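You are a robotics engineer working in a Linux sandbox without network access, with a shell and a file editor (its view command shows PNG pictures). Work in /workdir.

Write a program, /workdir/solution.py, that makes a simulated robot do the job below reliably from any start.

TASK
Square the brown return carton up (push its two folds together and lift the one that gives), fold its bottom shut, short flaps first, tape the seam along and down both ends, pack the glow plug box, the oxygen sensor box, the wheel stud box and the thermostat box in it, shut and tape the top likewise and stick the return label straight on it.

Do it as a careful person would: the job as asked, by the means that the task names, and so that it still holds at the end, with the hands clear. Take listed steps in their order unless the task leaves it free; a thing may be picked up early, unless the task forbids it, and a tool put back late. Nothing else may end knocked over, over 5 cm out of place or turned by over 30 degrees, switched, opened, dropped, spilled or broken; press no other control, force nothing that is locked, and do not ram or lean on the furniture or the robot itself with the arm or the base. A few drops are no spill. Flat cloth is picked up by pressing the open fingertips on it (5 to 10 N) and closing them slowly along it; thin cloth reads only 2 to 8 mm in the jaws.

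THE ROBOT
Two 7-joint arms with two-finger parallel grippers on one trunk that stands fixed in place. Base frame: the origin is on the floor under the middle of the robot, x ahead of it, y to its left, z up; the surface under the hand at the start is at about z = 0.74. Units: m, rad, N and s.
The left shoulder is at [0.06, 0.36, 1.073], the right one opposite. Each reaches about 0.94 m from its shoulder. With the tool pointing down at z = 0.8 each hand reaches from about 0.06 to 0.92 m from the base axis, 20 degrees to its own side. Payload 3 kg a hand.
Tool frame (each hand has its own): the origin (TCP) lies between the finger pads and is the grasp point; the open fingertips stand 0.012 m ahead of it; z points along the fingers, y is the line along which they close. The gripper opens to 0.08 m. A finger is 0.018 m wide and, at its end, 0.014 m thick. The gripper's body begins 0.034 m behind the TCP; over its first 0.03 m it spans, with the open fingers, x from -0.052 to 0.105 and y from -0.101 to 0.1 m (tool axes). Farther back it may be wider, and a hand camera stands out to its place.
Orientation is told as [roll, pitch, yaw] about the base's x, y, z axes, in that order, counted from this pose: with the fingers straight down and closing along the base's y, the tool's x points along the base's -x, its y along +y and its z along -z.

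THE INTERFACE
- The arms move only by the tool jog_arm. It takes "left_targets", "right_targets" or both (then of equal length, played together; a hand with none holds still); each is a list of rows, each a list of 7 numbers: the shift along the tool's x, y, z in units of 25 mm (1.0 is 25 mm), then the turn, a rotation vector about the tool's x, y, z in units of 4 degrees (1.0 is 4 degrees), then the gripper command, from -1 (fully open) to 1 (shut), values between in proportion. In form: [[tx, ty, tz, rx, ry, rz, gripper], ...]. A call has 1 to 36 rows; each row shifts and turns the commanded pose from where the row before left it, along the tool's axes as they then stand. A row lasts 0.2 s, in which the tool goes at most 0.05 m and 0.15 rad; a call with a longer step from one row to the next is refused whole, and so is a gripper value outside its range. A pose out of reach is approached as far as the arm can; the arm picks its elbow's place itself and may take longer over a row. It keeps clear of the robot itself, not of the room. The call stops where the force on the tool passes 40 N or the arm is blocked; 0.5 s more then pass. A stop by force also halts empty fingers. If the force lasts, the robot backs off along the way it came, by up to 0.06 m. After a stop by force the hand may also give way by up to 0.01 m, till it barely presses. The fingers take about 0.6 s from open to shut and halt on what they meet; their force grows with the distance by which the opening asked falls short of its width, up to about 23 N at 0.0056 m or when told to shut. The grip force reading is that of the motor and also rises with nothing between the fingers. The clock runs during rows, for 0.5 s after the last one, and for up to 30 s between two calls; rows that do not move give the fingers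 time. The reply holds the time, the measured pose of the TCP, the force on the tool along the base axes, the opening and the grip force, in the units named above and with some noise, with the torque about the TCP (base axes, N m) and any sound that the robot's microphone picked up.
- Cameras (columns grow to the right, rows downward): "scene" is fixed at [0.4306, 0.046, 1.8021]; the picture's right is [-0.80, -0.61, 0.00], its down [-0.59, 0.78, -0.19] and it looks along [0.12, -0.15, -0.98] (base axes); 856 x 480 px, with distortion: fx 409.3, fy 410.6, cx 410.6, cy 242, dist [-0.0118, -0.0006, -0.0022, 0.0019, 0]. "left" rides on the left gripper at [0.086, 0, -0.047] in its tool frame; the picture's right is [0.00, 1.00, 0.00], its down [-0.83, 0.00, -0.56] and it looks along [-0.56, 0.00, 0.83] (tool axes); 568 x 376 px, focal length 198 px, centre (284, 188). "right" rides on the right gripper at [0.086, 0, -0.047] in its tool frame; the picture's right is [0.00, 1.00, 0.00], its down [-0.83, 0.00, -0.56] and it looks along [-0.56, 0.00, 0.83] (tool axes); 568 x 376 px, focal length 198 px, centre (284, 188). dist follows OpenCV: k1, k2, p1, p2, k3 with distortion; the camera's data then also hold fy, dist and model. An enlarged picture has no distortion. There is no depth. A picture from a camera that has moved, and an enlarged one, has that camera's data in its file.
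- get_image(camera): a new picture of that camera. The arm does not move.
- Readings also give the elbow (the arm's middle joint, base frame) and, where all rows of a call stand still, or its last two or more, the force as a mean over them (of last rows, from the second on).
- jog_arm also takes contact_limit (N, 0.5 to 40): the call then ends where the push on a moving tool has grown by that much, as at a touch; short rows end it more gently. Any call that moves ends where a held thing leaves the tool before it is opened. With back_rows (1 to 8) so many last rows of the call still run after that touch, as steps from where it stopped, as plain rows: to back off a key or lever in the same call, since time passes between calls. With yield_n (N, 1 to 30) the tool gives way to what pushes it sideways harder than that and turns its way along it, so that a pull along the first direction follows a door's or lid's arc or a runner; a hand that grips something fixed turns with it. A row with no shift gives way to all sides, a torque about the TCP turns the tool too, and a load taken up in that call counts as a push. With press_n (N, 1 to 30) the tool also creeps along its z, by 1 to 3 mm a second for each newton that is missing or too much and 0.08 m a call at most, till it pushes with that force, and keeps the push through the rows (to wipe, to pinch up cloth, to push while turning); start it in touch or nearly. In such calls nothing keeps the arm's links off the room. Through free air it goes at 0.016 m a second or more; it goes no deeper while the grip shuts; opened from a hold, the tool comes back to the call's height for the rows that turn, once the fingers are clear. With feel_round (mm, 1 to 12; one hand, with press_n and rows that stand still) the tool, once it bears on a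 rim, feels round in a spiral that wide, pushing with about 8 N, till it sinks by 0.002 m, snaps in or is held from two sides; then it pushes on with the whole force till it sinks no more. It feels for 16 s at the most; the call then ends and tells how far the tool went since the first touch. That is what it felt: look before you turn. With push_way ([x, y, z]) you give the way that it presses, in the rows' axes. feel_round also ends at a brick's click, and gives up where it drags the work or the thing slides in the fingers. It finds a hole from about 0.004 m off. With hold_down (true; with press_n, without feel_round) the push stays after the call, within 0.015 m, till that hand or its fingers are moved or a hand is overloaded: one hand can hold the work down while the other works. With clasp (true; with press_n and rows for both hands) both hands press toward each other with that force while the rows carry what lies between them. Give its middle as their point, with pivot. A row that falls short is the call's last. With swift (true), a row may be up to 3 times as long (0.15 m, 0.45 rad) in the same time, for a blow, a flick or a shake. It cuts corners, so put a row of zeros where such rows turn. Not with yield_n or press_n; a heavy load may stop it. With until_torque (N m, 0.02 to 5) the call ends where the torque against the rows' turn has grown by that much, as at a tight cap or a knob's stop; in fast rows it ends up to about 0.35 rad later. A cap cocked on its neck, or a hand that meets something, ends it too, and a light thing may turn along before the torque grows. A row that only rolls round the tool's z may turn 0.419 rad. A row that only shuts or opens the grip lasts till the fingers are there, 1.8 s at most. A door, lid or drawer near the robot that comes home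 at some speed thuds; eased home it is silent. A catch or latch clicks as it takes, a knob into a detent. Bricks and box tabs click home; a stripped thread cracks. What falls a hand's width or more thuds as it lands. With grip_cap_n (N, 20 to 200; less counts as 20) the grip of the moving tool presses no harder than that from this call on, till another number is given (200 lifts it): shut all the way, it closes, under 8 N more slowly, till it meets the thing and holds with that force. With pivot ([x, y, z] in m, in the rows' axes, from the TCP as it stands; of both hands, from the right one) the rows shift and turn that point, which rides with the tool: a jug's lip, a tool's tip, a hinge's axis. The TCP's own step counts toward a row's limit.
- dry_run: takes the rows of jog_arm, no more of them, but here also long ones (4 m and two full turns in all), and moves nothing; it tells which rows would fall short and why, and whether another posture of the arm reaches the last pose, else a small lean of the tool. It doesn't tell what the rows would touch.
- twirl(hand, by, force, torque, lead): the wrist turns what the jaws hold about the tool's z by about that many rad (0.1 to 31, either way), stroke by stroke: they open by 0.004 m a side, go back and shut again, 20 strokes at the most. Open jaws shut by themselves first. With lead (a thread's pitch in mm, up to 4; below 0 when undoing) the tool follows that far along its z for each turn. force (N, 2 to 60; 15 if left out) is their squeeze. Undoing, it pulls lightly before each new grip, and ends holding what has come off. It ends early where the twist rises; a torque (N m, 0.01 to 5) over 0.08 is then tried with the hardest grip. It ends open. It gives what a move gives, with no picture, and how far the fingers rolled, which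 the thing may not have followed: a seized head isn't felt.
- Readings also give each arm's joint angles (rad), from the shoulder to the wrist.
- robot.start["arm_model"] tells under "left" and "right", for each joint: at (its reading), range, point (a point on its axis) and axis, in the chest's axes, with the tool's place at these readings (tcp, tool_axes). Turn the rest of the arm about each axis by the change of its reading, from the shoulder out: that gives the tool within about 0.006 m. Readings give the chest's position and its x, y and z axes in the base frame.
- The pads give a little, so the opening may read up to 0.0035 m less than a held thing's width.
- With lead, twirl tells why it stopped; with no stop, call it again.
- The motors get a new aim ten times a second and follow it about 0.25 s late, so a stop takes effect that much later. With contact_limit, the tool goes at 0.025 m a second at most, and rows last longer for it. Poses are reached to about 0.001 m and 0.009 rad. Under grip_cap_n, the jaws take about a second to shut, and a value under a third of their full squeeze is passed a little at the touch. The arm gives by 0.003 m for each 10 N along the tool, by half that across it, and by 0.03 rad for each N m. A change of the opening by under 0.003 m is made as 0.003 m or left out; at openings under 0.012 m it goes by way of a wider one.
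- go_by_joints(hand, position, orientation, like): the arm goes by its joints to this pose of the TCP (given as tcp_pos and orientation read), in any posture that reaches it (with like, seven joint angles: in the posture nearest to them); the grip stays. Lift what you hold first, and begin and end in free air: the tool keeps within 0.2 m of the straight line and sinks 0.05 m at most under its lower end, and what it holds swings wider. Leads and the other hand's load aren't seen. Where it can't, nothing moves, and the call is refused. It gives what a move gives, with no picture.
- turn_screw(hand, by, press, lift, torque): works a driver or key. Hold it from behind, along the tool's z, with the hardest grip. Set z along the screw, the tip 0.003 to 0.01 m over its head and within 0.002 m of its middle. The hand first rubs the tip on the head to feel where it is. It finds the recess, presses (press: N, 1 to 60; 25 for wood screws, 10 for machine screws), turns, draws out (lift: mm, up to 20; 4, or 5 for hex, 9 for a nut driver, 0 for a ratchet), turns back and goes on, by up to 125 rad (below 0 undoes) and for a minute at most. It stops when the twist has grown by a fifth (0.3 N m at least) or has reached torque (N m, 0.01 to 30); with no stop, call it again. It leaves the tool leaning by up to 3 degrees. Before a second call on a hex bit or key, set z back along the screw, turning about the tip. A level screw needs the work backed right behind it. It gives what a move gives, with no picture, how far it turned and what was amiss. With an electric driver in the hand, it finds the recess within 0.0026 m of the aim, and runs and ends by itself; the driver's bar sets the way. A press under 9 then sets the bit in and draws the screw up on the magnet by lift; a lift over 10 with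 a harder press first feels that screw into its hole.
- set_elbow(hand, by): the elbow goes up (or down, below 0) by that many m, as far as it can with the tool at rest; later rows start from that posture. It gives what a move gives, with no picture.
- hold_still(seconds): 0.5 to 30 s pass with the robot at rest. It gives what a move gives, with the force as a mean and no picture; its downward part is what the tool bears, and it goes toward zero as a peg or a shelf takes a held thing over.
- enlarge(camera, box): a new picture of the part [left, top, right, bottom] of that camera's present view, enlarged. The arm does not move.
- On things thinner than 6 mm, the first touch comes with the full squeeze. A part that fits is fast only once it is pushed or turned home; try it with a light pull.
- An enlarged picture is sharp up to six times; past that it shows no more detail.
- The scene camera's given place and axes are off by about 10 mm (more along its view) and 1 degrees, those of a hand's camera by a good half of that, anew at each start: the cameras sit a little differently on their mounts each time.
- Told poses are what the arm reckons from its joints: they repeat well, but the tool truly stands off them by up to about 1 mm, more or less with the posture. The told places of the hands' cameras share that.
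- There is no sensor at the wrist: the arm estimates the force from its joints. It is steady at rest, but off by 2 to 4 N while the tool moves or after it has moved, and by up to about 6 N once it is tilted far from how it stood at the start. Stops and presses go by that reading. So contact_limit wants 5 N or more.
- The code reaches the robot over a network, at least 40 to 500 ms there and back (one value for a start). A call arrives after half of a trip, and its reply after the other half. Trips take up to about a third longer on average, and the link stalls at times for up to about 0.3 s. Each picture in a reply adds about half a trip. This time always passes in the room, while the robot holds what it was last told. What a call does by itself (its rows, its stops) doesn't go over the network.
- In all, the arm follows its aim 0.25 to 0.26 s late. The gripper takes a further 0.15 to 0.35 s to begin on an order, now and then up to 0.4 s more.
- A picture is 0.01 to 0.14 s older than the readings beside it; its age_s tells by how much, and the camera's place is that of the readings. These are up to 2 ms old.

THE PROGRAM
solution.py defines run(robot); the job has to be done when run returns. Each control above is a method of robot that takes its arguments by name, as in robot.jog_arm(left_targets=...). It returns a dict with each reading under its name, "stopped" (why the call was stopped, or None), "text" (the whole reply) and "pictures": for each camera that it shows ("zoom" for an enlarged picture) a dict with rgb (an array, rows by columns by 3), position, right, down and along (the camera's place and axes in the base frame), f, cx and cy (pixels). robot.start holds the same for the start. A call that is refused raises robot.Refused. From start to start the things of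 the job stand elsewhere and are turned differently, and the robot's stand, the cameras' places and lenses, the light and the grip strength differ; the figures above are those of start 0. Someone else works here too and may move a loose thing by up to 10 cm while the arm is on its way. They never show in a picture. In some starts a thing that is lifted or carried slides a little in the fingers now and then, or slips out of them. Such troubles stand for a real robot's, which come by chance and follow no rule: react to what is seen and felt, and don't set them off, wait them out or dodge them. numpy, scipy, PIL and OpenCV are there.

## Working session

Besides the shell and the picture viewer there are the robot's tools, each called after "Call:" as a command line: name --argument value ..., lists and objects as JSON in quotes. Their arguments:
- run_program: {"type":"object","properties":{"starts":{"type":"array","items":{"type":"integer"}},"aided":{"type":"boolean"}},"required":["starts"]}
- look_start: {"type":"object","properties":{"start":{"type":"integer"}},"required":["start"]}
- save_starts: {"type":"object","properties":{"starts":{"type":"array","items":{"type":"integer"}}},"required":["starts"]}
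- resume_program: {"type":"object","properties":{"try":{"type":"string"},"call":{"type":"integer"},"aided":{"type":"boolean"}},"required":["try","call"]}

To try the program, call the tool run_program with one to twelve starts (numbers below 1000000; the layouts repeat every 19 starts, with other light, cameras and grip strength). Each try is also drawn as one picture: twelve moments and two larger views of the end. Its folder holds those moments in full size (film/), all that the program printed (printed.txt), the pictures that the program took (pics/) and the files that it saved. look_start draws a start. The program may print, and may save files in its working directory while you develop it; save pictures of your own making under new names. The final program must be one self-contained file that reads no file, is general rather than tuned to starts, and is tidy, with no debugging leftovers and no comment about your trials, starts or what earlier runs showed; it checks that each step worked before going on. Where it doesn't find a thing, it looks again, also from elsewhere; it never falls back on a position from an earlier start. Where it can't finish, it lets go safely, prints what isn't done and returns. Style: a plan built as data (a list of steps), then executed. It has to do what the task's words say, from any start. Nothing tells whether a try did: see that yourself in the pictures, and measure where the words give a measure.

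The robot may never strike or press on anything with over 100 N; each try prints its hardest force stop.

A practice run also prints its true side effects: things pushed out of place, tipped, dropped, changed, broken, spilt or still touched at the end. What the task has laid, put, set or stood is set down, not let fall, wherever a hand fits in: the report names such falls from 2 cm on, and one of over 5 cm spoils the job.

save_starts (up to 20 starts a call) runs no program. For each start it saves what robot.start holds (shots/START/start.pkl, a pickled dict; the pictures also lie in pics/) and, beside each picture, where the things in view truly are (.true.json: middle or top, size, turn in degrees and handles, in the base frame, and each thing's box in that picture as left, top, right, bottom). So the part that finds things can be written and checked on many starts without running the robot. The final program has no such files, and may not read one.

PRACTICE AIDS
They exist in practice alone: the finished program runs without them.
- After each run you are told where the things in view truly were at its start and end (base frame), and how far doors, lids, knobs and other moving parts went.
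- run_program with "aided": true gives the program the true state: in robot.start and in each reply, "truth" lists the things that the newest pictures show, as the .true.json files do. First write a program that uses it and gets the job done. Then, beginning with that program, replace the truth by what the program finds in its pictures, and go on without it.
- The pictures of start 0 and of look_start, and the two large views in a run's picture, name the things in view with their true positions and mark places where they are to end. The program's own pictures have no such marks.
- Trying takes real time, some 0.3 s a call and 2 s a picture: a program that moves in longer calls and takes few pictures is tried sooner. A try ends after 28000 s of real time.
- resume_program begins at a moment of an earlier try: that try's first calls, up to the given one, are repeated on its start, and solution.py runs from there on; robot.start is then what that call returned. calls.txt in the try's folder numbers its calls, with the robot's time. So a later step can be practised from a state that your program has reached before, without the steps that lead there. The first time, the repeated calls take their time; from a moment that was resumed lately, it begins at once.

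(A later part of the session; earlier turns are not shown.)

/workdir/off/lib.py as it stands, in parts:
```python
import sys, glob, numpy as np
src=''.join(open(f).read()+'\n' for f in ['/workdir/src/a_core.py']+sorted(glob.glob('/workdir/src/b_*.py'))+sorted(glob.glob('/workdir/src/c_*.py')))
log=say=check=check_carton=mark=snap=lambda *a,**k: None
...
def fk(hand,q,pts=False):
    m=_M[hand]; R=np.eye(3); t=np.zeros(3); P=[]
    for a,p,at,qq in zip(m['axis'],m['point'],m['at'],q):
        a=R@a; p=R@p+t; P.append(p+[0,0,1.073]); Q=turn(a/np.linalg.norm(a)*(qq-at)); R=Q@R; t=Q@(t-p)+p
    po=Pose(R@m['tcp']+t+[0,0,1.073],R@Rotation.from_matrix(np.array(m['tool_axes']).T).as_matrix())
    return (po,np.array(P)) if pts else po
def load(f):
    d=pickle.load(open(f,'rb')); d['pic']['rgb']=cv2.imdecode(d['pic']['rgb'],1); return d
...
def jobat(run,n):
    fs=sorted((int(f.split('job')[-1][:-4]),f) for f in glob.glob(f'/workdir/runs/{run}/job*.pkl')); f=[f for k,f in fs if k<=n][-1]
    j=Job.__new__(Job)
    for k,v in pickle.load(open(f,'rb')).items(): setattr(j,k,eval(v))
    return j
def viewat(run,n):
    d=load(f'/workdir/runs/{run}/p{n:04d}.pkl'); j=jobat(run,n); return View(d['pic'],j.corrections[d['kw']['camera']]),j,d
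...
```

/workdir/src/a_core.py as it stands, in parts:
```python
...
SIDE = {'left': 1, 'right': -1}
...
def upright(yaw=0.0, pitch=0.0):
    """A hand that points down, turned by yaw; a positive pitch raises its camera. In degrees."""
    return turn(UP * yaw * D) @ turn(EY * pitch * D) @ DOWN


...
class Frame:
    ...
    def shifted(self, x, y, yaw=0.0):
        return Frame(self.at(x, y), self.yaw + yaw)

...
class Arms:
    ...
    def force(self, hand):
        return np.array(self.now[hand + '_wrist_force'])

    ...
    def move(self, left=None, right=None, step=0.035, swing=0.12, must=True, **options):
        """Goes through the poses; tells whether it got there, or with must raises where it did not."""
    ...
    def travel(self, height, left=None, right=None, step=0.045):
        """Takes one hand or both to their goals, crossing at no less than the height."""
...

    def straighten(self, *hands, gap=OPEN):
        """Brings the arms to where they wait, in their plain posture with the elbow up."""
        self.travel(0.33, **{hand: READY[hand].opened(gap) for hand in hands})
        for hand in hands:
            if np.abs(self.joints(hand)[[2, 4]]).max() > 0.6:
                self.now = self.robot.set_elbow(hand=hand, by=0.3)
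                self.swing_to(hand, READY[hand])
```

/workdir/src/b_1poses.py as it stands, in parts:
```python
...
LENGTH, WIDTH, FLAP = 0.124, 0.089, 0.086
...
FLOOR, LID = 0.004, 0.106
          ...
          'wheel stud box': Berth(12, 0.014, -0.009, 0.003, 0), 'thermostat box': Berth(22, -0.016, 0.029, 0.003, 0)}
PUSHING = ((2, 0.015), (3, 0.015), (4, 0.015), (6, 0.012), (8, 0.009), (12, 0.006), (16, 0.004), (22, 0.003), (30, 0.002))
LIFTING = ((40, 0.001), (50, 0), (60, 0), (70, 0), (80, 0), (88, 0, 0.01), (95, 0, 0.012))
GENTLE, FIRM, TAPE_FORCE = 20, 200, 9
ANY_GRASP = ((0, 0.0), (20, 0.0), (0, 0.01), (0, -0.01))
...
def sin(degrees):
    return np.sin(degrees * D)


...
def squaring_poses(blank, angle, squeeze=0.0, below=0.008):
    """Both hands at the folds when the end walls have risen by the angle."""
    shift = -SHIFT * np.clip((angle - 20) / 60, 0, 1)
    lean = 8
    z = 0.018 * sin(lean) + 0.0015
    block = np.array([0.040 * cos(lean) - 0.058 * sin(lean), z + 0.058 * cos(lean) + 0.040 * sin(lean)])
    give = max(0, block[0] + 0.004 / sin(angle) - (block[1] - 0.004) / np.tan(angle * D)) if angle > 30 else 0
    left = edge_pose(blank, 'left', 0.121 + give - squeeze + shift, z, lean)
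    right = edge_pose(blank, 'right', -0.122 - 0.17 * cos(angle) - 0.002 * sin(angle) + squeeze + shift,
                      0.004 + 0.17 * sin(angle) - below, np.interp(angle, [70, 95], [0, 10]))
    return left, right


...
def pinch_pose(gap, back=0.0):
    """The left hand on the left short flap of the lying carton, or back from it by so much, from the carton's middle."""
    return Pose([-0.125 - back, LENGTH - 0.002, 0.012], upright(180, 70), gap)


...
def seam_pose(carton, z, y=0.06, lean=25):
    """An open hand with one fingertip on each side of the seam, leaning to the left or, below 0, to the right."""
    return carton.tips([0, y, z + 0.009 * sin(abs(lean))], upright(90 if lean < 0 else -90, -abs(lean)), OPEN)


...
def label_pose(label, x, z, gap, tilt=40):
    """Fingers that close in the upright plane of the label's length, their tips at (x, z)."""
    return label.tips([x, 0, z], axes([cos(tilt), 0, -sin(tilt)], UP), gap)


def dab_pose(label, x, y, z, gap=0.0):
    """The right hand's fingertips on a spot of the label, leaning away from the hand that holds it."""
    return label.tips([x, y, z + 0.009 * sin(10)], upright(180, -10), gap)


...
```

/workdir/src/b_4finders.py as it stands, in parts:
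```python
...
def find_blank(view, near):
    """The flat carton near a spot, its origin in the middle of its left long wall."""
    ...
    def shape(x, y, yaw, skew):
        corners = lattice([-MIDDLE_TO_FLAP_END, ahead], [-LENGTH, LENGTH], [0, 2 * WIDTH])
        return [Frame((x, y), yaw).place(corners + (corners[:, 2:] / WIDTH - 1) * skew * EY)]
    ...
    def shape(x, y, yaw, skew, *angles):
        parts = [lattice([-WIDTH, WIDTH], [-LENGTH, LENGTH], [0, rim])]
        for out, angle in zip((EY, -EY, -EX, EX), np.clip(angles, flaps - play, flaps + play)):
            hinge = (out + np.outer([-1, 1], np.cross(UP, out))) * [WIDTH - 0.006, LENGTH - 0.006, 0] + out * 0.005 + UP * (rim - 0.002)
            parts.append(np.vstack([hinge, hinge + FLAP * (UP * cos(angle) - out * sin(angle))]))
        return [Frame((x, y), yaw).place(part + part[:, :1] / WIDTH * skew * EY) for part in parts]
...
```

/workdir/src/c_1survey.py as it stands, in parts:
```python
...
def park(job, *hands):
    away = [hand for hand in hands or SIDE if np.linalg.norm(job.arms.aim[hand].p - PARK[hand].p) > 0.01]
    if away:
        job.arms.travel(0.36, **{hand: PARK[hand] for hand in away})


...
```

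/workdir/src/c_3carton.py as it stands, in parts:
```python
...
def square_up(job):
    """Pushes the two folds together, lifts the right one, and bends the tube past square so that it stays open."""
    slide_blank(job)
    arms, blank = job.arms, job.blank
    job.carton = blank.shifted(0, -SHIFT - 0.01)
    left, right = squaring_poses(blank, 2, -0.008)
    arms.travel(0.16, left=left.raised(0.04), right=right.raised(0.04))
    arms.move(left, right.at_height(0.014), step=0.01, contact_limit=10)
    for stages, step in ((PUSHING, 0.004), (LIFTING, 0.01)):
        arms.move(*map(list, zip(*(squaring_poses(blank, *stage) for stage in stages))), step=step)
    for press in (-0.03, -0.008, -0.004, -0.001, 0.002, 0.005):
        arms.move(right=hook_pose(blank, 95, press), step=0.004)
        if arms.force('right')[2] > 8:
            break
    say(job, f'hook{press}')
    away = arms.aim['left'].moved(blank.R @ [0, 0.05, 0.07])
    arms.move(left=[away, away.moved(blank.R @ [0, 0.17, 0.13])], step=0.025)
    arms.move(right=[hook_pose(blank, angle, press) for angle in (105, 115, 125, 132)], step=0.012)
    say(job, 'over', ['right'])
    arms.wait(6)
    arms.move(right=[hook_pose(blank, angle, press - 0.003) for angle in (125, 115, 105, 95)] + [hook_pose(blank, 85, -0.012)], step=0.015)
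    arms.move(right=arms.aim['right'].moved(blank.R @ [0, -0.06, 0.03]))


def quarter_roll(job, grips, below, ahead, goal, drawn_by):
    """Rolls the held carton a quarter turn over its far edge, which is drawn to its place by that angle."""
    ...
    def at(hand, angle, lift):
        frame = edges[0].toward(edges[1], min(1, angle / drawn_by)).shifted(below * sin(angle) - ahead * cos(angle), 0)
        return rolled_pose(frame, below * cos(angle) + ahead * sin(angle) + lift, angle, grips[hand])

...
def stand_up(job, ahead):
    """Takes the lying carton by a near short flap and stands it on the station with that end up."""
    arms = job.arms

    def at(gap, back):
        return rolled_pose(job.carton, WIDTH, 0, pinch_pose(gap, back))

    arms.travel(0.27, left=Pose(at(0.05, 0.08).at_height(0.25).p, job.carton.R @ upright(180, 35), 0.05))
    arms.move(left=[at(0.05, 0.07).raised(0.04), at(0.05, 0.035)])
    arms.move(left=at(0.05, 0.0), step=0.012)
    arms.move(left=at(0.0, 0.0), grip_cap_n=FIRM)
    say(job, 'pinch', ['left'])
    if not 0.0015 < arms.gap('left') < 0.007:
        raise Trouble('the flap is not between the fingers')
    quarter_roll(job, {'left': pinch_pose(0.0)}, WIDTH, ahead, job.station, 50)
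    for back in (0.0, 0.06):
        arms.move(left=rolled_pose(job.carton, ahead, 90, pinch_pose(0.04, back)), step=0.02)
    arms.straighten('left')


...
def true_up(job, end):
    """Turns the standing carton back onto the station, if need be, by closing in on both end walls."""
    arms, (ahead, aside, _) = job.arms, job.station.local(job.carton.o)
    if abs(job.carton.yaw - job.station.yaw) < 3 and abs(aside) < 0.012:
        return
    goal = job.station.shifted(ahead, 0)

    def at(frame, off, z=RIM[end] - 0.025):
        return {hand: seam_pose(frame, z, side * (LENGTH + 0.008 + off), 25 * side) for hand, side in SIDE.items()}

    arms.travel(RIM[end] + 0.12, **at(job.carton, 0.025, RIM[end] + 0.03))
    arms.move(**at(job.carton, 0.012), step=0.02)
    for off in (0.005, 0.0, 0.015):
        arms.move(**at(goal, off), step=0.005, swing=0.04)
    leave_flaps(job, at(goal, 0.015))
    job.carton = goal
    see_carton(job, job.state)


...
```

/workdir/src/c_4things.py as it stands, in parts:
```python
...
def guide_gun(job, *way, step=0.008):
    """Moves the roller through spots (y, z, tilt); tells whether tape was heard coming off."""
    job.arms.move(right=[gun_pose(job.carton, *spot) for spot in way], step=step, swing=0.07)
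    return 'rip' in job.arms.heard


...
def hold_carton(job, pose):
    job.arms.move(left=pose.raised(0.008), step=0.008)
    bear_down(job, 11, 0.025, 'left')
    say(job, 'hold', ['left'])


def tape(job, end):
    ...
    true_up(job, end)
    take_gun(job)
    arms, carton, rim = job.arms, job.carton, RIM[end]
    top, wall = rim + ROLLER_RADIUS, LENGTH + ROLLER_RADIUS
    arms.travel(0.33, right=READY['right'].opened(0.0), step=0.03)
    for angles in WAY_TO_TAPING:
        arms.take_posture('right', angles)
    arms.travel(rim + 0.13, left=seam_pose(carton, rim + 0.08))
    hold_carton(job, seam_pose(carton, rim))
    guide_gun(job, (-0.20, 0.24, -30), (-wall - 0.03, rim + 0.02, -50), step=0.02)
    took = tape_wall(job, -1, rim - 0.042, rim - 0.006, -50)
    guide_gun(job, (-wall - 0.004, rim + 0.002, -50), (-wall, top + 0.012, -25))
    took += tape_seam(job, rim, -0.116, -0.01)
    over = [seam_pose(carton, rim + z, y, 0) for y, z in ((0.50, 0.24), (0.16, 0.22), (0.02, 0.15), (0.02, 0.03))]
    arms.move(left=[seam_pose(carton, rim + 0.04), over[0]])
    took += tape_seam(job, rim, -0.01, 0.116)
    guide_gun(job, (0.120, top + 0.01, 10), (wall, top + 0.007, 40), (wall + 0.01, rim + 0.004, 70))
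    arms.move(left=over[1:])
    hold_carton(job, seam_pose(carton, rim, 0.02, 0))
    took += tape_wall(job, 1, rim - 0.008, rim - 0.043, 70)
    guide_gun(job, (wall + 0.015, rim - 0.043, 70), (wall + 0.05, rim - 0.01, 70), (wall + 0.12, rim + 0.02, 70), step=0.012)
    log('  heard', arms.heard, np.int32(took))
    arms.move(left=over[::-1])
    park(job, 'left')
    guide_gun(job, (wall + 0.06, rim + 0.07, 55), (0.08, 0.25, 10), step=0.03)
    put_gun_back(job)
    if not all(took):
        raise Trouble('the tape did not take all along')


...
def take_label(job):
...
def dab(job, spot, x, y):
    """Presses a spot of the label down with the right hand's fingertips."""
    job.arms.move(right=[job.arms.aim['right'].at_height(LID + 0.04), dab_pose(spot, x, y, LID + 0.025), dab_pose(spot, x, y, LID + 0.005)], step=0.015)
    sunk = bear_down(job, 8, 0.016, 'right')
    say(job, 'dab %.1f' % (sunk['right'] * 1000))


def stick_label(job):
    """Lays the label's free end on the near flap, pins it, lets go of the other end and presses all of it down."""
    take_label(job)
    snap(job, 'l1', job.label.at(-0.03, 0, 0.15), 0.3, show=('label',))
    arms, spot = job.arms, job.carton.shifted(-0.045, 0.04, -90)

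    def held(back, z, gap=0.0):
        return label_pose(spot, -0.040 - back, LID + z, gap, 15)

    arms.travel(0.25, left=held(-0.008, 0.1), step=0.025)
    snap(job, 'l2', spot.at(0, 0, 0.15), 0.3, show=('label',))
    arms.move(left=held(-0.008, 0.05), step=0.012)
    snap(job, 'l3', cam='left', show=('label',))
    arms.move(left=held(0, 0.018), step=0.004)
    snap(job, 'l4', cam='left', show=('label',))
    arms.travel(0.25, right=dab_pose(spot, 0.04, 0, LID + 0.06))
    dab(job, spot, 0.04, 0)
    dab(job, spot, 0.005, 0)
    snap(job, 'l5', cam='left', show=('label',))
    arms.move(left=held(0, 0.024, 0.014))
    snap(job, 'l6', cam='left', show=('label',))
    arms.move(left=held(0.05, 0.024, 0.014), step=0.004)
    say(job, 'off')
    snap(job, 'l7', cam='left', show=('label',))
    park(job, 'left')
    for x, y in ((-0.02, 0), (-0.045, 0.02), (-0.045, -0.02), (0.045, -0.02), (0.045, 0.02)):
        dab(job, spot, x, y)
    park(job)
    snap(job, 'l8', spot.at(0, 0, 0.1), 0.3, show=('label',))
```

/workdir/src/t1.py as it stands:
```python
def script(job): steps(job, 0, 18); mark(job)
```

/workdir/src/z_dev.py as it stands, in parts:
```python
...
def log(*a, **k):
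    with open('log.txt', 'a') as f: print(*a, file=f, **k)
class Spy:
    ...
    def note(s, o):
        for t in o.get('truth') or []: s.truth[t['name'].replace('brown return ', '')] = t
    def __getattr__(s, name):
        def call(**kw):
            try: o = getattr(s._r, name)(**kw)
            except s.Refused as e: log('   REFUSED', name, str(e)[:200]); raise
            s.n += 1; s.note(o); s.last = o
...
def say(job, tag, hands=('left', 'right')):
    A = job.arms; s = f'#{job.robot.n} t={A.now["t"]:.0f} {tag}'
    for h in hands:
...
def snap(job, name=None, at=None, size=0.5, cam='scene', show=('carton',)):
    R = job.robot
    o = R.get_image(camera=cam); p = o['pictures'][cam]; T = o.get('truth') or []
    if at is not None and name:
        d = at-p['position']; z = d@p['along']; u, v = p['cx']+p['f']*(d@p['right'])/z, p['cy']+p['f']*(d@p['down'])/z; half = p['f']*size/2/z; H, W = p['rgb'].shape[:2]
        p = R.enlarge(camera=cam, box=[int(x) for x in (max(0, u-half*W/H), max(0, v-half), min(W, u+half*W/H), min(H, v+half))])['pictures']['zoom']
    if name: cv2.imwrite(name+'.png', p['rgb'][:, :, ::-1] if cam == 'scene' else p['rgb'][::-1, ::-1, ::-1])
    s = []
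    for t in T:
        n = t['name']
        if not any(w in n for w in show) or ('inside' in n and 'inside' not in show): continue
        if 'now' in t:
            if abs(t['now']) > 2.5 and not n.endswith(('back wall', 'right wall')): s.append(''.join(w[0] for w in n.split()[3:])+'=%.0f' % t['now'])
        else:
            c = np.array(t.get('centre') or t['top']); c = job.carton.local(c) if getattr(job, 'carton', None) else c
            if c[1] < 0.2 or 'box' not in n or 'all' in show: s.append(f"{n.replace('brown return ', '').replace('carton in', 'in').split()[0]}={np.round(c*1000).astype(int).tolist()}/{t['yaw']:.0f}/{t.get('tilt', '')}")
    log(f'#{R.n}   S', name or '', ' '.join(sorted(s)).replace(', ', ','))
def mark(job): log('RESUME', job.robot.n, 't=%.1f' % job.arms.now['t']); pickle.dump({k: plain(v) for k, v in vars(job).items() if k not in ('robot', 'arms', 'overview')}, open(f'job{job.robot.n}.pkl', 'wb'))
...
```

View /workdir/runs/074_start38/fail.png

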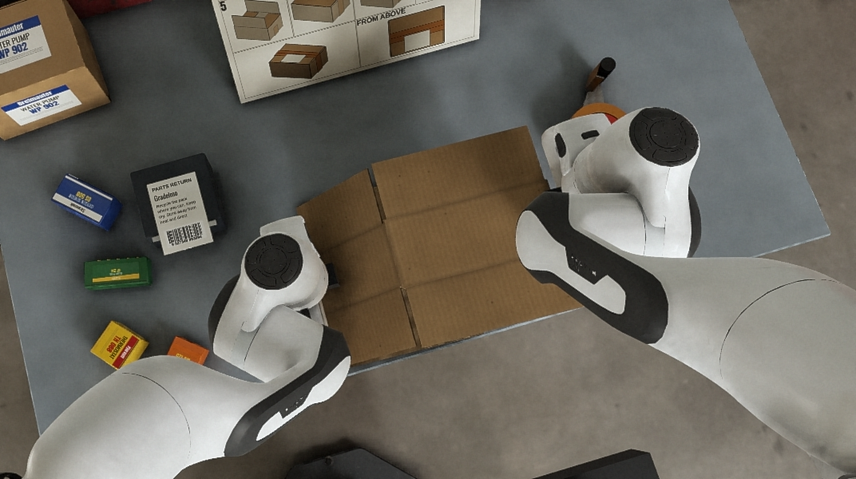

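```bash
cd /workdir/off && python3 -c "
from lib import *
j=jobat('074_start38',93); v,j,d=viewat('074_start38',86); b=find_blank(v,j.blank_goal.at(0,-0.08)); print(b.o[:2].tolist(),b.yaw)" && cd ../src && ./R 074_start38 39 "blank=Frame((0.5452,-0.1481),-1.37)
for h,p in zip(SIDE,squaring_poses(blank,30,0.002)): log(h,np.round((A.pose(h).p-p.p)*1000,1),A.now[h+'_gripper_force'],A.gap(h)); A.aim[h]=p
say(job,'s')
A.move(*map(list, zip(*(squaring_poses(blank, *stage) for stage in LIFTING))), step=0.01,must=False)
log(A.now['text'])
for k in range(3): A.wait(0.5); say(job,'w')"
```

```text
[0.5450868993726063, -0.14806299979204454] -1.3703228174826771
```

Call:
resume_program --try "074_start38" --call 90

```text
start 38: the program ran to its end; ended at 134 s after 6 calls; force stops 0; side effects: pr carton right is still touched; pr carton back is still touched; pr carton left is still touched; picture: runs/075_start38/film.png
truly, at the start (base frame, m): brown return carton middle [0.6, -0.165, 0.742], turned -90.0 degrees; glow plug box middle [0.655, 0.221, 0.754], turned 79.0 degrees; brown return carton inside top [0.555, -0.165, 0.828], turned -90.0 degrees; oxygen sensor box middle [0.597, 0.029, 0.762], turned 47.0 degrees; wheel stud box middle [0.492, 0.152, 0.76], turned 50.0 degrees; thermostat box middle [0.486, 0.035, 0.765], turned 131.0 degrees; return label middle [0.705, 0.095, 0.815], turned -90.0 degrees; brown return carton back bottom flap middle [0.506, -0.335, 0.752], turned to 0.0 degrees (shut 90.0, open 0.0); brown return carton back wall middle [0.6, -0.335, 0.752], turned to 178.0 degrees (shut 90.0, open 0.0); brown return carton front bottom flap middle [0.506, -0.165, 0.742], turned to 0.0 degrees (shut 90.0, open 0.0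); brown return carton back top flap middle [0.694, -0.335, 0.752], turned to 0.0 degrees (shut 90.0, open 0.0); brown return carton left bottom flap middle [0.51, -0.13, 0.749], turned to 0.0 degrees (shut 90.0, open 0.0); brown return carton left wall middle [0.6, -0.13, 0.749], turned to 2.0 degrees (shut 90.0, open 0.0); brown return carton front top flap middle [0.694, -0.165, 0.742], turned to 0.0 degrees (shut 90.0, open 0.0); brown return carton left top flap middle [0.69, -0.13, 0.749], turned to 0.0 degrees (shut 90.0, open 0.0); label feeder middle [0.731, 0.095, 0.777], turned -90.0 degrees
truly, at the end (base frame, m): brown return carton middle [0.541, -0.242, 0.765], turned -91.0 degrees; glow plug box middle [0.655, 0.221, 0.754], turned 79.0 degrees; brown return carton inside top [0.497, -0.224, 0.85], turned -91.0 degrees; oxygen sensor box middle [0.78, 0.241, 0.762], turned 47.0 degrees; wheel stud box middle [0.492, 0.152, 0.76], turned 50.0 degrees; thermostat box middle [0.54, 0.24, 0.765], turned 131.0 degrees; return label middle [0.705, 0.095, 0.815], turned -90.0 degrees; brown return carton right wall middle [0.539, -0.358, 0.875], turned to 80.6 degrees (shut 90.0, open 0.0); brown return carton left wall middle [0.544, -0.119, 0.828], turned to 80.6 degrees (shut 90.0, open 0.0); brown return carton right top flap middle [0.629, -0.36, 0.875], turned to 0.0 degrees (shut 90.0, open 0.0); brown return carton right bottom flap middle [0.449, -0.356, 0.875], turned to 0.1 degrees (shut 90.0, open 0.0); brown return carton left top flap middle [0.634, -0.121, 0.828], turned to 0.0 degrees (shut 90.0, open 0.0); brown return carton left bottom flap middle [0.454, -0.117, 0.828], turned to 0.0 degrees (shut 90.0, open 0.0); brown return carton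 back wall middle [0.541, -0.235, 0.938], turned to 99.4 degrees (shut 90.0, open 0.0); brown return carton back top flap middle [0.635, -0.237, 0.938], turned to 0.0 degrees (shut 90.0, open 0.0); brown return carton back bottom flap middle [0.448, -0.233, 0.938], turned to 0.0 degrees (shut 90.0, open 0.0)
truly, parts that move: brown return carton back bottom flap turns from 90 (shut) to 0 (open) degrees: 0 at the start, 0 to 0 on the way, 0 at the end; brown return carton back wall turns from 90 (shut) to 0 (open) degrees: 178 at the start, 99.4 to 178 on the way, 99.4 at the end; brown return carton front bottom flap turns from 90 (shut) to 0 (open) degrees: 0 at the start, 0 to 0 on the way, 0 at the end; brown return carton back top flap turns from 90 (shut) to 0 (open) degrees: 0 at the start, 0 to 0 on the way, 0 at the end; brown return carton left bottom flap turns from 90 (shut) to 0 (open) degrees: 0 at the start, 0 to 0 on the way, 0 at the end; brown return carton left wall turns from 90 (shut) to 0 (open) degrees: 2 at the start, 2 to 80.6 on the way, 80.6 at the end; brown return carton front top flap turns from 90 (shut) to 0 (open) degrees: 0 at the start, 0 to 0 on the way, 0 at the end; brown return carton left top flap turns from 90 (shut) to 0 (open) degrees: 0 at the start, 0 to 0 on the way, 0 at the end
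```

```bash
cd /workdir && dev/LL 40
```

```text
##### 075_start38
left [ 0.7  6.  -0.7] 15.9 0.0
right [ 0.9 -2.6  0.8] 22.0 0.0
#2 t=126 s | l e=[1,6,-1] F=[2,8,0] g=0.0 | r e=[1,-3,1] F=[2,-7,4] g=0.0
t: 130.5
left_tcp_pos: [0.5471, -0.0735, 0.7555]
left_orientation: [0.0, -0.148, -1.594]
left_wrist_force: [0.3, 3.5, 1.8]
left_ft_torque: [0.01, 0.06, -0.2]
left_finger_gap: 0.0
left_gripper_force: 16.0
left_joint angles: [0.449, 0.798, 0.267, 1.836, -0.159, 0.447, -0.826]
left_elbow: [0.305, 0.2182, 1.2369]
right_tcp_pos: [0.5406, -0.3693, 0.9131]
right_orientation: [0.0, -0.171, 1.545]
right_wrist_force: [-1.0, -3.9, 5.2]
right_ft_torque: [-0.22, -0.05, -0.01]
right_finger_gap: 0.0
right_gripper_force: 21.7
right_joint angles: [0.33, 0.072, -0.38, 2.445, 0.325, 0.66, -1.854]
right_elbow: [0.1641, -0.357, 1.383]
left joints allow a turn about the tool's z of: [3.316, -3.491]
right joints allow a turn about the tool's z of: [4.363, -1.745]
chest position: [-0.0002, 0.0001, 1.0732]
chest axes: [[1.0, 0.0, 0.0001], [0.0, 1.0, 0.0], [-0.0001, 0.0, 1.0]]
#4 t=132 w | l e=[0,2,1] F=[0,4,2] g=0.0 | r e=[1,-1,1] F=[-1,-4,5] g=0.0
#5 t=133 w | l e=[0,2,1] F=[0,4,2] g=0.0 | r e=[1,-1,1] F=[-1,-4,5] g=0.0
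#6 t=134 w | l e=[0,2,1] F=[0,4,2] g=0.0 | r e=[1,-1,1] F=[-1,-4,5] g=0.0
END 6 t=134
```

```bash
cd /workdir && python3 - <<'EOF'
p='src/b_1poses.py'; s=open(p).read()
s=s.replace("""    lean = 8
    z = 0.018 * sin(lean) + 0.0015
""","""    lean, z = np.interp(angle, [55, 75], [2, 8]), np.interp(angle, [55, 70], [0.0033, 0.007])
""")
s=s.replace("""PUSHING = ((2, 0.015), (3, 0.015), (4, 0.015), (6, 0.012), (8, 0.009), (12, 0.006), (16, 0.004), (22, 0.003), (30, 0.002))
LIFTING = ((40, 0.001), (50, 0), (60, 0), (70, 0), (80, 0), (88, 0, 0.01), (95, 0, 0.012))
""","""PUSHING = ((2, 0.015), (3, 0.015), (4, 0.015), (6, 0.012), (8, 0.009), (12, 0.006), (16, 0.004))
LIFTING = ((22, 0.003), (30, 0.002), (40, 0.001), (50, 0), (60, 0), (70, 0), (80, 0), (88, 0, 0.01), (95, 0, 0.012))
""")
open(p,'w').write(s)
p='src/c_3carton.py'; s=open(p).read()
s=s.replace("""    for stages, step in ((PUSHING, 0.004), (LIFTING, 0.01)):
        arms.move(*map(list, zip(*(squaring_poses(blank, *stage) for stage in stages))), step=step)
""","""    arms.move(*map(list, zip(*(squaring_poses(blank, *stage) for stage in PUSHING))), step=0.004)
    for stage in LIFTING:
        if not arms.move(*squaring_poses(blank, *stage), step=0.006, must=False):
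            arms.move(*squaring_poses(blank, *stage), step=0.003)
        log(np.int32(np.round([*arms.force('left')[1:], *arms.force('right')[1:]])), end='')
""")
s=s.replace("""    quarter_roll(job, {'left': pinch_pose(0.0)}, WIDTH, ahead, job.station, 50)
""","""    goal = job.station.shifted(-0.008, 0, -3) if job.state == 'tube' else job.station
    quarter_roll(job, {'left': pinch_pose(0.0)}, WIDTH, ahead, goal, 50)
""")
s=s.replace("abs(job.carton.yaw - job.station.yaw) < 3 and abs(aside) < 0.012","abs(job.carton.yaw - job.station.yaw) < 5 and abs(aside) < 0.015")
open(p,'w').write(s)
p='src/c_4things.py'; s=open(p).read()
s=s.replace("""    guide_gun(job, (wall + 0.015, rim - 0.043, 70), (wall + 0.05, rim - 0.01, 70), (wall + 0.12, rim + 0.02, 70), step=0.012)
    log('  heard', arms.heard, np.int32(took))
    arms.move(left=over[::-1])
    park(job, 'left')
""","""    guide_gun(job, (wall + 0.015, rim - 0.043, 70))
    arms.move(left=over[::-1])
    park(job, 'left')
    guide_gun(job, (wall + 0.05, rim - 0.01, 70), (wall + 0.12, rim + 0.02, 70), step=0.012)
    log('  heard', arms.heard, np.int32(took))
""")
open(p,'w').write(s)
p='src/z_dev.py'; s=open(p).read()
s=s.replace("""        for t in o.get('truth') or []: s.truth[t['name'].replace('brown return ', '')] = t
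""","""        for t in o.get('truth') or []:
            n = t['name'].replace('brown return ', ''); old = s.truth.get(n); s.truth[n] = t
            if old and 'centre' in t and (n == 'carton' and s.n < 62 or 'carton' not in n) and np.linalg.norm(np.subtract(t['centre'], old['centre'])) > 0.012 and not ('box' in n and t['centre'][1] < -0.06):
                log(f'#{s.n}   MOVED', n, np.int32(np.subtract(t['centre'], old['centre'])*1000), round(t['yaw']-old['yaw']))
""")
open(p,'w').write(s)
EOF
cd src && ./B t1.py
```

```text
(no output)
```

Call:
run_program --starts '[38,40]' --aided true

```text
start 38: the program ran to its end; ended at 916 s after 501 calls; force stops 0; side effects: pr gun is still touched; picture: runs/076_start38/film.png
truly, at the start (base frame, m): brown return carton middle [0.6, -0.165, 0.742], turned -90.0 degrees; glow plug box middle [0.655, 0.221, 0.754], turned 79.0 degrees; brown return carton inside top [0.555, -0.165, 0.828], turned -90.0 degrees; oxygen sensor box middle [0.597, 0.029, 0.762], turned 47.0 degrees; wheel stud box middle [0.492, 0.152, 0.76], turned 50.0 degrees; thermostat box middle [0.486, 0.035, 0.765], turned 131.0 degrees; return label middle [0.705, 0.095, 0.815], turned -90.0 degrees; brown return carton back bottom flap middle [0.506, -0.335, 0.752], turned to 0.0 degrees (shut 90.0, open 0.0); brown return carton back wall middle [0.6, -0.335, 0.752], turned to 178.0 degrees (shut 90.0, open 0.0); brown return carton front bottom flap middle [0.506, -0.165, 0.742], turned to 0.0 degrees (shut 90.0, open 0.0); brown return carton back top flap middle [0.694, -0.335, 0.752], turned to 0.0 degrees (shut 90.0, open 0.0); brown return carton left bottom flap middle [0.51, -0.13, 0.749], turned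 to 0.0 degrees (shut 90.0, open 0.0); brown return carton left wall middle [0.6, -0.13, 0.749], turned to 2.0 degrees (shut 90.0, open 0.0); brown return carton front top flap middle [0.694, -0.165, 0.742], turned to 0.0 degrees (shut 90.0, open 0.0); brown return carton left top flap middle [0.69, -0.13, 0.749], turned to 0.0 degrees (shut 90.0, open 0.0); label feeder middle [0.731, 0.095, 0.777], turned -90.0 degrees
truly, at the end (base frame, m): brown return carton middle [0.653, -0.221, 0.792], turned -85.0 degrees; glow plug box middle [0.565, -0.16, 0.761], turned -178.0 degrees; brown return carton inside top [0.566, -0.229, 0.748], turned -85.0 degrees; oxygen sensor box middle [0.571, -0.314, 0.77], turned 6.0 degrees; wheel stud box middle [0.546, -0.231, 0.763], turned -84.0 degrees; thermostat box middle [0.613, -0.223, 0.768], turned 5.0 degrees; return label middle [0.705, 0.095, 0.815], turned -90.0 degrees; red tape gun middle [0.537, 0.027, 0.94], turned -83.0 degrees; brown return carton left top flap middle [0.561, -0.154, 0.839], turned to 90.0 degrees (shut 90.0, open 0.0); brown return carton front top flap middle [0.61, -0.225, 0.843], turned to 90.3 degrees (shut 90.0, open 0.0); brown return carton back top flap middle [0.524, -0.239, 0.843], turned to 90.3 degrees (shut 90.0, open 0.0); brown return carton left wall middle [0.555, -0.111, 0.792], turned to 87.8 degrees (shut 90.0, open 0.0); brown return carton right top flap middle [0.572, -0.311, 0.839], turned to 90.0 degrees (shut 90.0, open 0.0); label feeder middle [0.731, 0.095, 0.777], turned -90.0 degrees; brown return carton back wall middle [0.481, -0.243, 0.792], turned to 92.2 degrees (shut 90.0, open 0.0); brown return carton left bottom flap middle [0.561, -0.154, 0.745], turned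 to 89.7 degrees (shut 90.0, open 0.0)
truly, parts that move: brown return carton back bottom flap turns from 90 (shut) to 0 (open) degrees: 0 at the start, 0 to 90.3 on the way, 90 at the end; brown return carton back wall turns from 90 (shut) to 0 (open) degrees: 178 at the start, 46.9 to 178 on the way, 92.2 at the end; brown return carton front bottom flap turns from 90 (shut) to 0 (open) degrees: 0 at the start, 0 to 90.3 on the way, 90 at the end; brown return carton back top flap turns from 90 (shut) to 0 (open) degrees: 0 at the start, -95.8 to 90.3 on the way, 90.3 at the end; brown return carton left bottom flap turns from 90 (shut) to 0 (open) degrees: 0 at the start, -1 to 149.5 on the way, 89.7 at the end; brown return carton left wall turns from 90 (shut) to 0 (open) degrees: 2 at the start, 2 to 133.1 on the way, 87.8 at the end; brown return carton front top flap turns from 90 (shut) to 0 (open) degrees: 0 at the start, -76.9 to 90.3 on the way, 90.3 at the end; brown return carton left top flap turns from 90 (shut) to 0 (open) degrees: 0 at the start, -84.5 to 105.3 on the way, 90 at the end

start 40: the program ran to its end; ended at 482 s after 298 calls; force stops 0; side effects: none; picture: runs/076_start40/film.png
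truly, at the start (base frame, m): brown return carton middle [0.501, -0.104, 0.742], turned -84.0 degrees; glow plug box middle [0.536, 0.109, 0.754], turned -47.0 degrees; brown return carton inside top [0.456, -0.109, 0.828], turned -84.0 degrees; oxygen sensor box middle [0.714, 0.286, 0.762], turned 155.0 degrees; wheel stud box middle [0.445, 0.316, 0.76], turned 45.0 degrees; thermostat box middle [0.596, 0.247, 0.765], turned -112.0 degrees; return label middle [0.69, 0.112, 0.815], turned -97.0 degrees; brown return carton back top flap middle [0.612, -0.263, 0.752], turned to 0.0 degrees (shut 90.0, open 0.0); brown return carton front top flap middle [0.594, -0.094, 0.742], turned to 0.0 degrees (shut 90.0, open 0.0); brown return carton left top flap middle [0.586, -0.06, 0.749], turned to 0.0 degrees (shut 90.0, open 0.0); leaflet middle [0.925, -0.116, 0.873], turned -96.0 degrees; brown return carton back wall middle [0.519, -0.273, 0.752], turned to 178.0 degrees (shut 90.0, open 0.0); brown return carton left wall middle [0.497, -0.069, 0.749], turned to 2.0 degrees (shut 90.0, open 0.0); label feeder middle [0.716, 0.109, 0.777], turned -97.0 degrees; brown return carton left bottom flap middle [0.407, -0.079, 0.749], turned to 0.0 degrees (shut 90.0, open 0.0); brown return carton back bottom flap middle [0.426, -0.283, 0.752], turned to 0.0 degrees (shut 90.0, open 0.0)
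truly, at the end (base frame, m): brown return carton middle [0.672, -0.201, 0.792], turned -83.0 degrees; glow plug box middle [0.465, 0.19, 0.754], turned -1.0 degrees; brown return carton inside top [0.586, -0.211, 0.748], turned -83.0 degrees; oxygen sensor box middle [0.714, 0.286, 0.762], turned 155.0 degrees; wheel stud box middle [0.445, 0.316, 0.76], turned 45.0 degrees; thermostat box middle [0.596, 0.247, 0.765], turned -112.0 degrees; return label middle [0.69, 0.112, 0.815], turned -97.0 degrees; label feeder middle [0.716, 0.109, 0.777], turned -97.0 degrees; brown return carton left top flap middle [0.567, -0.061, 0.869], turned to -45.5 degrees (shut 90.0, open 0.0); brown return carton left wall middle [0.571, -0.092, 0.792], turned to 89.1 degrees (shut 90.0, open 0.0); brown return carton left bottom flap middle [0.577, -0.135, 0.746], turned to 90.0 degrees (shut 90.0, open 0.0); brown return carton front bottom flap middle [0.629, -0.206, 0.742], turned to 90.2 degrees (shut 90.0, open 0.0); brown return carton back bottom flap middle [0.543, -0.219, 0.742], turned to 90.2 degrees (shut 90.0, open 0.0); brown return carton back wall middle [0.5, -0.224, 0.792], turned to 90.9 degrees (shut 90.0, open 0.0); brown return carton front top flap middle [0.7, -0.198, 0.876], turned to -40.8 degrees (shut 90.0, open 0.0); brown return carton right top flap middle [0.605, -0.364, 0.869], turned to -45.4 degrees (shut 90.0, open 0.0)
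truly, parts that move: brown return carton back top flap turns from 90 (shut) to 0 (open) degrees: 0 at the start, -95.4 to 1.1 on the way, -53.3 at the end; brown return carton front top flap turns from 90 (shut) to 0 (open) degrees: 0 at the start, -74 to 1.1 on the way, -40.8 at the end; brown return carton left top flap turns from 90 (shut) to 0 (open) degrees: 0 at the start, -83.3 to 0.7 on the way, -45.5 at the end; brown return carton back wall turns from 90 (shut) to 0 (open) degrees: 178 at the start, 45.4 to 178 on the way, 90.9 at the end; brown return carton left wall turns from 90 (shut) to 0 (open) degrees: 2 at the start, 2 to 134.6 on the way, 89.1 at the end; brown return carton left bottom flap turns from 90 (shut) to 0 (open) degrees: 0 at the start, -0.9 to 141 on the way, 90 at the end; brown return carton back bottom flap turns from 90 (shut) to 0 (open) degrees: 0 at the start, 0 to 90.3 on the way, 90.2 at the end; brown return carton front bottom flap turns from 90 (shut) to 0 (open) degrees: 0 at the start, 0 to 90.3 on the way, 90.2 at the end
```

```bash
cd /workdir && dev/LL 24 38; dev/LL 200 38 | grep -A10 "== 10"; dev/LL 22 40; dev/LL | grep -E "hook|bottom open"
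```

```text
##### 076_start38
#461   MOVED red tape gun [-27 -37 -12] -175
#462   MOVED red tape gun [66 21  0] 246
#472 t=861 hold | l e=[0,-1,8] F=[-1,1,22] g=78.4
#473   MOVED red tape gun [ -27  -50 -143] -2
#474   MOVED red tape gun [ -1  19 -62] -1
  wall d=0.0 F=6.4 True
#479   MOVED red tape gun [ 0  1 36] 0
#480   MOVED red tape gun [-4 34 84] 0
#481   MOVED red tape gun [-11  99  41] -181
#486   MOVED red tape gun [-4 33  0] 0
  seam z=1.1 F=10.7 True#487   MOVED red tape gun [-4 35  0] 0
  seam z=1.5 F=10.5 True#488   MOVED red tape gun [-5 35  0] 0
  seam z=2.0 F=8.2 True
#495   MOVED red tape gun [-5 41  0] 0
  seam z=2.9 F=9.3 True#496   MOVED red tape gun [-4 43  0] 0
  seam z=3.0 F=7.9 True#497   MOVED red tape gun [-5 42  0] 0
  seam z=2.7 F=10.8 True
#498   MOVED red tape gun [-20 167 -65] 1
#499   !jog_arm left hand out of reach, approached as far as the arm can: row 13 (row 13: the arm would meet the other arm; short by 0.009 m and 0.0 rad)
^^^^^^^^
<run_path>.Trouble: a move was cut short: left hand out of reach, approached as far as the arm can: row 13 (row 13: the arm would meet the other arm; short by 0.009 m and 0.0 rad)

#501   S fail btf=90 carton=[86,-1,52]/-85/90 ftf=90 glow=[6,70,21]/-178/0 lbf=90 ltf=90 lw=88 oxygen=[-6,-84,30]/6/0 red=[0,259,200]/-84/90 rtf=90 thermostat=[46,2,28]/5/0 wheel=[-21,2,23]/-84/0
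END 501 t=915
== 10 open the top wide @ 299 t=540.6
#304   S  inside=[-4,6,8]/-84/
#305 t=552 splay | l e=[1,0,1] F=[2,-2,4] g=36.2/1 | r e=[1,0,2] F=[-1,2,6] g=35.8/0
#308   S sshort inside=[-3,-2,8]/-85/
#311   S tshort inside=[-4,-2,8]/-85/
#316   S  inside=[-4,-2,8]/-85/
#317 t=568 splay | l e=[1,-1,4] F=[3,1,7] g=36.0/1 | r e=[0,0,2] F=[-4,-2,6] g=36.6/1
#320   S slong inside=[-4,-1,8]/-85/
#323   S tlong inside=[-3,-1,8]/-85/
#327   top wide open: [-1. -5.] -3 fit 0.976 skew 3 [-44. -41. -49. -43.] err [-1. -1.] -0.0 | btf=-54 ftf=-43 ltf=-47 lw=88 rtf=-46
== 11 pack the glow plug box @ 327 t=582.1
##### 076_start40
== 9 stand it on its bottom @ 242 t=395.1
#248 t=407 pinch | l e=[2,1,0] F=[-2,-2,2] g=3.4/38
#250 t=414 down | l e=[3,1,2] F=[2,1,3] g=3.4/38
#259   top open: [ 5. -1.] -1 fit 0.979 skew 1 [6. 3. 2. 3.] err [ 4. -3.] 0.4 | lw=89
== 10 open the top wide @ 259 t=428.6
#264   S  inside=[-3,3,8]/-83/
#265 t=439 splay | l e=[1,0,2] F=[1,-2,3] g=35.7/0 | r e=[1,0,2] F=[1,1,4] g=36.7/0
#268   S sshort inside=[-3,-1,8]/-83/
#271   S tshort inside=[-3,0,8]/-83/
#276   S  inside=[-3,0,8]/-83/
#277 t=454 splay | l e=[2,-1,3] F=[2,0,4] g=36.7/2 | r e=[0,1,4] F=[-1,1,7] g=35.7/0
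#280   S slong inside=[4,0,8]/-83/
#283   S tlong inside=[6,1,8]/-83/
#287   top wide open: [10. -1.] -1 fit 0.980 skew 1 [-44. -40. -50. -40.] err [-1. -1.] -0.2 | btf=-53 ftf=-41 ltf=-46 lw=89 rtf=-45
== 11 pack the glow plug box @ 287 t=466.4
#294   MOVED glow plug box [-75  28   0] 1
#296 t=482 grip | l e=[1,0,0] F=[0,-2,-1] g=0.0
ep)
<run_path>.Trouble: the fingers did not get a proper hold

#298   S fail bbf=90 carton=[88,1,52]/-83/90 fbf=90 ftf=-41 lbf=90 ltf=-46 lw=89 rtf=-45
END 298 t=482
[ 7  0 -7  4][ 6  0 -6  2][ 4 -2 -4  2][ 3  0 -2  4][ 5  2 -4  4][ 9  4 -7  2][10 11 -7  2][ 4  2 -4  4][ 4  1 -4  4]#120 t=168 hook0.002 | l e=[0,1,0] F=[2,4,2] g=0.0 | r e=[1,-1,2] F=[-2,-4,11] g=0.0
#146   bottom open: [ 9. -3.] 2 fit 0.986 skew -8 [4. 4. 2. 5.] err [ 8. -9.] -0.0 | lw=85
[ 8 -1 -9  0][11 -2 -8  0][ 4 -2 -3 -1][ 2 -3 -3  0][ 5  2 -5  0][ 6  2 -6 -1][ 9  7 -7 -1][ 6  2 -3  0][ 3  1 -5  1]#89 t=101 hook0.005 | l e=[1,2,1] F=[0,1,0] g=0.0 | r e=[1,-1,5] F=[-2,-3,12] g=0.0
#113   bottom open: [ 4. -3.] 1 fit 0.975 skew -7 [7. 3. 2. 4.] err [ 5. -8.] 0.2 | lw=86
```

```bash
cd /workdir/off && python3 -c "
from lib import *
d=load('/workdir/runs/076_start38/p0501.pkl')
for h in SIDE:
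    q=d[h+'_joint angles']; p,P=fk(h,q,True); print(h,q,p.p); print(P[[2,3,4,6]])
"; grep -h "hold" ../runs/076_start38/log.txt ../runs/076_start40/log.txt ../runs/074_start40/log.txt | sed 's/|.*@@//'; sed -n 290,297p ../runs/076_start40/calls.txt
```

```text
left [0.024, 0.969, 1.26, 1.326, -0.908, 1.466, -0.239] [ 0.56 -0.15  1.03]
[[ 0.32  0.35  1.25]
 [ 0.33  0.27  1.23]
 [ 0.53 -0.07  1.24]
 [ 0.56 -0.15  1.13]]
right [0.024, 0.969, 1.127, 2.084, -2.342, 1.878, -2.096] [0.53 0.08 0.94]
[[ 0.32 -0.35  1.25]
 [ 0.34 -0.28  1.22]
 [ 0.33  0.06  1.02]
 [ 0.44  0.1   0.95]]
#207 t=355 hold  [-0.2, 1.1, 1.2, 1.7, -1.0, 0.7, -0.1]
#241 t=417 hold  [0.3, 1.1, 1.0, 1.1, -0.9, 1.4, -0.2]
#472 t=861 hold  [-0.2, 1.3, 1.2, 1.7, -1.3, 0.8, -0.1]
#162 t=256 hold  [0.4, 0.6, 0.4, 1.8, 0.1, 0.5, -0.8]
#198 t=316 hold  [0.5, 0.9, 0.5, 1.2, -0.4, 1.2, -0.4]
    raise Trouble('the fingers did not get a proper hold')
<run_path>.Trouble: the fingers did not get a proper hold
#175 t=282 hold  [0.5, 0.6, 0.3, 1.8, 0.2, 0.5, -0.8]
#210 t=342 hold  [0.6, 0.9, 0.3, 1.2, -0.3, 1.2, -0.4]
290 467.9 s enlarge
291 468.2 s dry_run
292 474.6 s jog_arm
293 474.8 s get_image
294 476.4 s jog_arm
295 478.4 s jog_arm
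296 481.6 s jog_arm
297 481.7 s get_image
```

```bash
cd /workdir && ls runs/076_start38/film; python3 -c "
import cv2
im=cv2.imread('runs/076_start38/film.png'); print(im.shape); h=im.shape[0]; cv2.imwrite('view/a.png',im[int(h*0.55):])"
```

```text
00_0s.png
01_47s.png
02_114s.png
03_260s.png
04_412s.png
05_538s.png
06_583s.png
07_661s.png
08_707s.png
09_768s.png
10_818s.png
11_916s.png
(1000, 1280, 3)
```

View /workdir/view/a.png

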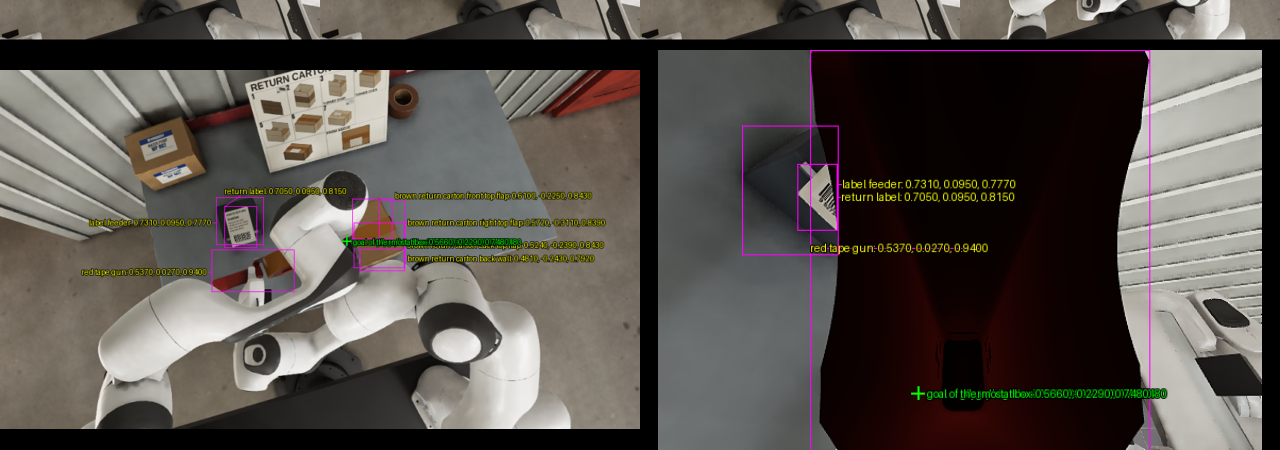

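```bash
cd /workdir && python3 - <<'EOF'
p='src/a_core.py'; s=open(p).read()
s=s.replace("""    def straighten(self""","""    def raise_elbow(self, hand):
        self.now = self.robot.set_elbow(hand=hand, by=0.3)

    def straighten(self""").replace("""                self.now = self.robot.set_elbow(hand=hand, by=0.3)
                self.swing_to""","""                self.raise_elbow(hand)
                self.swing_to""")
open(p,'w').write(s)
p='src/b_1poses.py'; s=open(p).read()
s=s.replace("z + 0.009 * sin(10)], upright(180, -10), gap)","z + 0.009 * sin(22)], upright(180, -22), gap)")
open(p,'w').write(s)
p='src/c_4things.py'; s=open(p).read()
s=s.replace("""    hold_carton(job, seam_pose(carton, rim))
""","""    arms.raise_elbow('left')
    hold_carton(job, seam_pose(carton, rim))
""")
s=s.replace("""    arms.move(left=over[1:])
""","""    arms.move(left=over[1])
    arms.raise_elbow('left')
    arms.move(left=over[2:])
""")
s=s[:s.index("def stick_label")]+'''def stick_label(job):
    """Lays the label's free end on the near flap, pins it, lets go of the other end and presses all of it down."""
    take_label(job)
    snap(job, 'l1', job.label.at(-0.03, 0, 0.15), 0.3, show=('label',))
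    arms, spot = job.arms, job.carton.shifted(-0.043, 0.018, -90)
    arms.travel(0.25, left=label_pose(spot, -0.004, LID + 0.11, 0.0), step=0.025)
    snap(job, 'l2', spot.at(0, 0, 0.15), 0.3, show=('label',))
    mark(job)
    arms.move(left=label_pose(spot, -0.004, LID + 0.075, 0.0), step=0.01)
    snap(job, 'l3', cam='left', show=('label',))
    arms.move(left=[label_pose(spot, x, LID + z, 0.0) for x, z in ((-0.023, 0.05), (-0.035, 0.025))], step=0.004)
    snap(job, 'l4', cam='left', show=('label',))
    arms.travel(0.25, right=dab_pose(spot, 0.1, 0, LID + 0.06))
    dab(job, spot, 0.042, 0)
    snap(job, 'l5', cam='left', show=('label',))
    arms.move(left=label_pose(spot, -0.031, LID + 0.03, 0.014))
    snap(job, 'l6', cam='left', show=('label',))
    arms.move(left=label_pose(spot, -0.085, LID + 0.03, 0.014), step=0.004)
    say(job, 'off')
    snap(job, 'l7', cam='left', show=('label',))
    park(job, 'left')
    for x, y in ((0.01, 0), (-0.02, 0), (-0.045, 0.02), (-0.045, -0.02), (0.045, -0.02), (0.045, 0.02)):
        dab(job, spot, x, y)
    park(job)
    snap(job, 'l8', spot.at(0, 0, 0.1), 0.3, show=('label',))


'''
open(p,'w').write(s)
p='src/z_dev.py'; s=open(p).read()
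s=s.replace("""(n == 'carton' and s.n < 62 or 'carton' not in n) and""","""(n == 'carton' and not s.tag.startswith(('square', 'stand', 'lay')) or 'carton' not in n) and not any(0.001 < r.get(h+'_finger_gap', 0) and r[h+'_gripper_force'] > 8 for h in SIDE for r in (o, s.read)) and 'label' not in s.tag and""")
s=s.replace("if not any(w in n for w in show) or","if not any(w in n for w in show) or 'feeder' in n or")
open(p,'w').write(s)
EOF
dev/LL 200 38 | grep -A8 "== 16" | grep -v MOVED; dev/LL 200 38 | grep "== 17"
```

```text
== 16 fold the long top flaps @ 425 t=767.0
#432 t=785 far80 | l e=[0,-1,2] F=[0,-1,11] g=0.0 | r e=[0,0,3] F=[-1,-1,12] g=80.0
#437 t=795 under | l e=[-1,0,-3] F=[1,0,1] g=0.0 | r e=[0,0,8] F=[-6,-1,24] g=80.2
#439   S u1 bbf=90 btf=-54 carton=[87,1,52]/-85/90 fbf=90 ftf=90 ltf=90 rbf=90 rtf=90
#440 t=801 near | l e=[2,0,5] F=[5,0,15] g=80.0 | r e=[0,0,8] F=[-6,-1,23] g=80.2
#446   top folded: [ 2. -6.] -1 fit 0.963 skew 1 [93. 92. 46. 58.] err [ 1. -1.] 1.7 | btf=50 ftf=53 ltf=89 lw=88 rtf=89
== 17 tape the top @ 446 t=816.8
#455 t=829 grip | r e=[1,-1,-1] F=[0,2,4] g=22.1/28
== 17 tape the top @ 446 t=816.8
```

```bash
cd /workdir/src && ./R 076_start38 446 "steps(job, 17)"
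```

```text
(no output)
```

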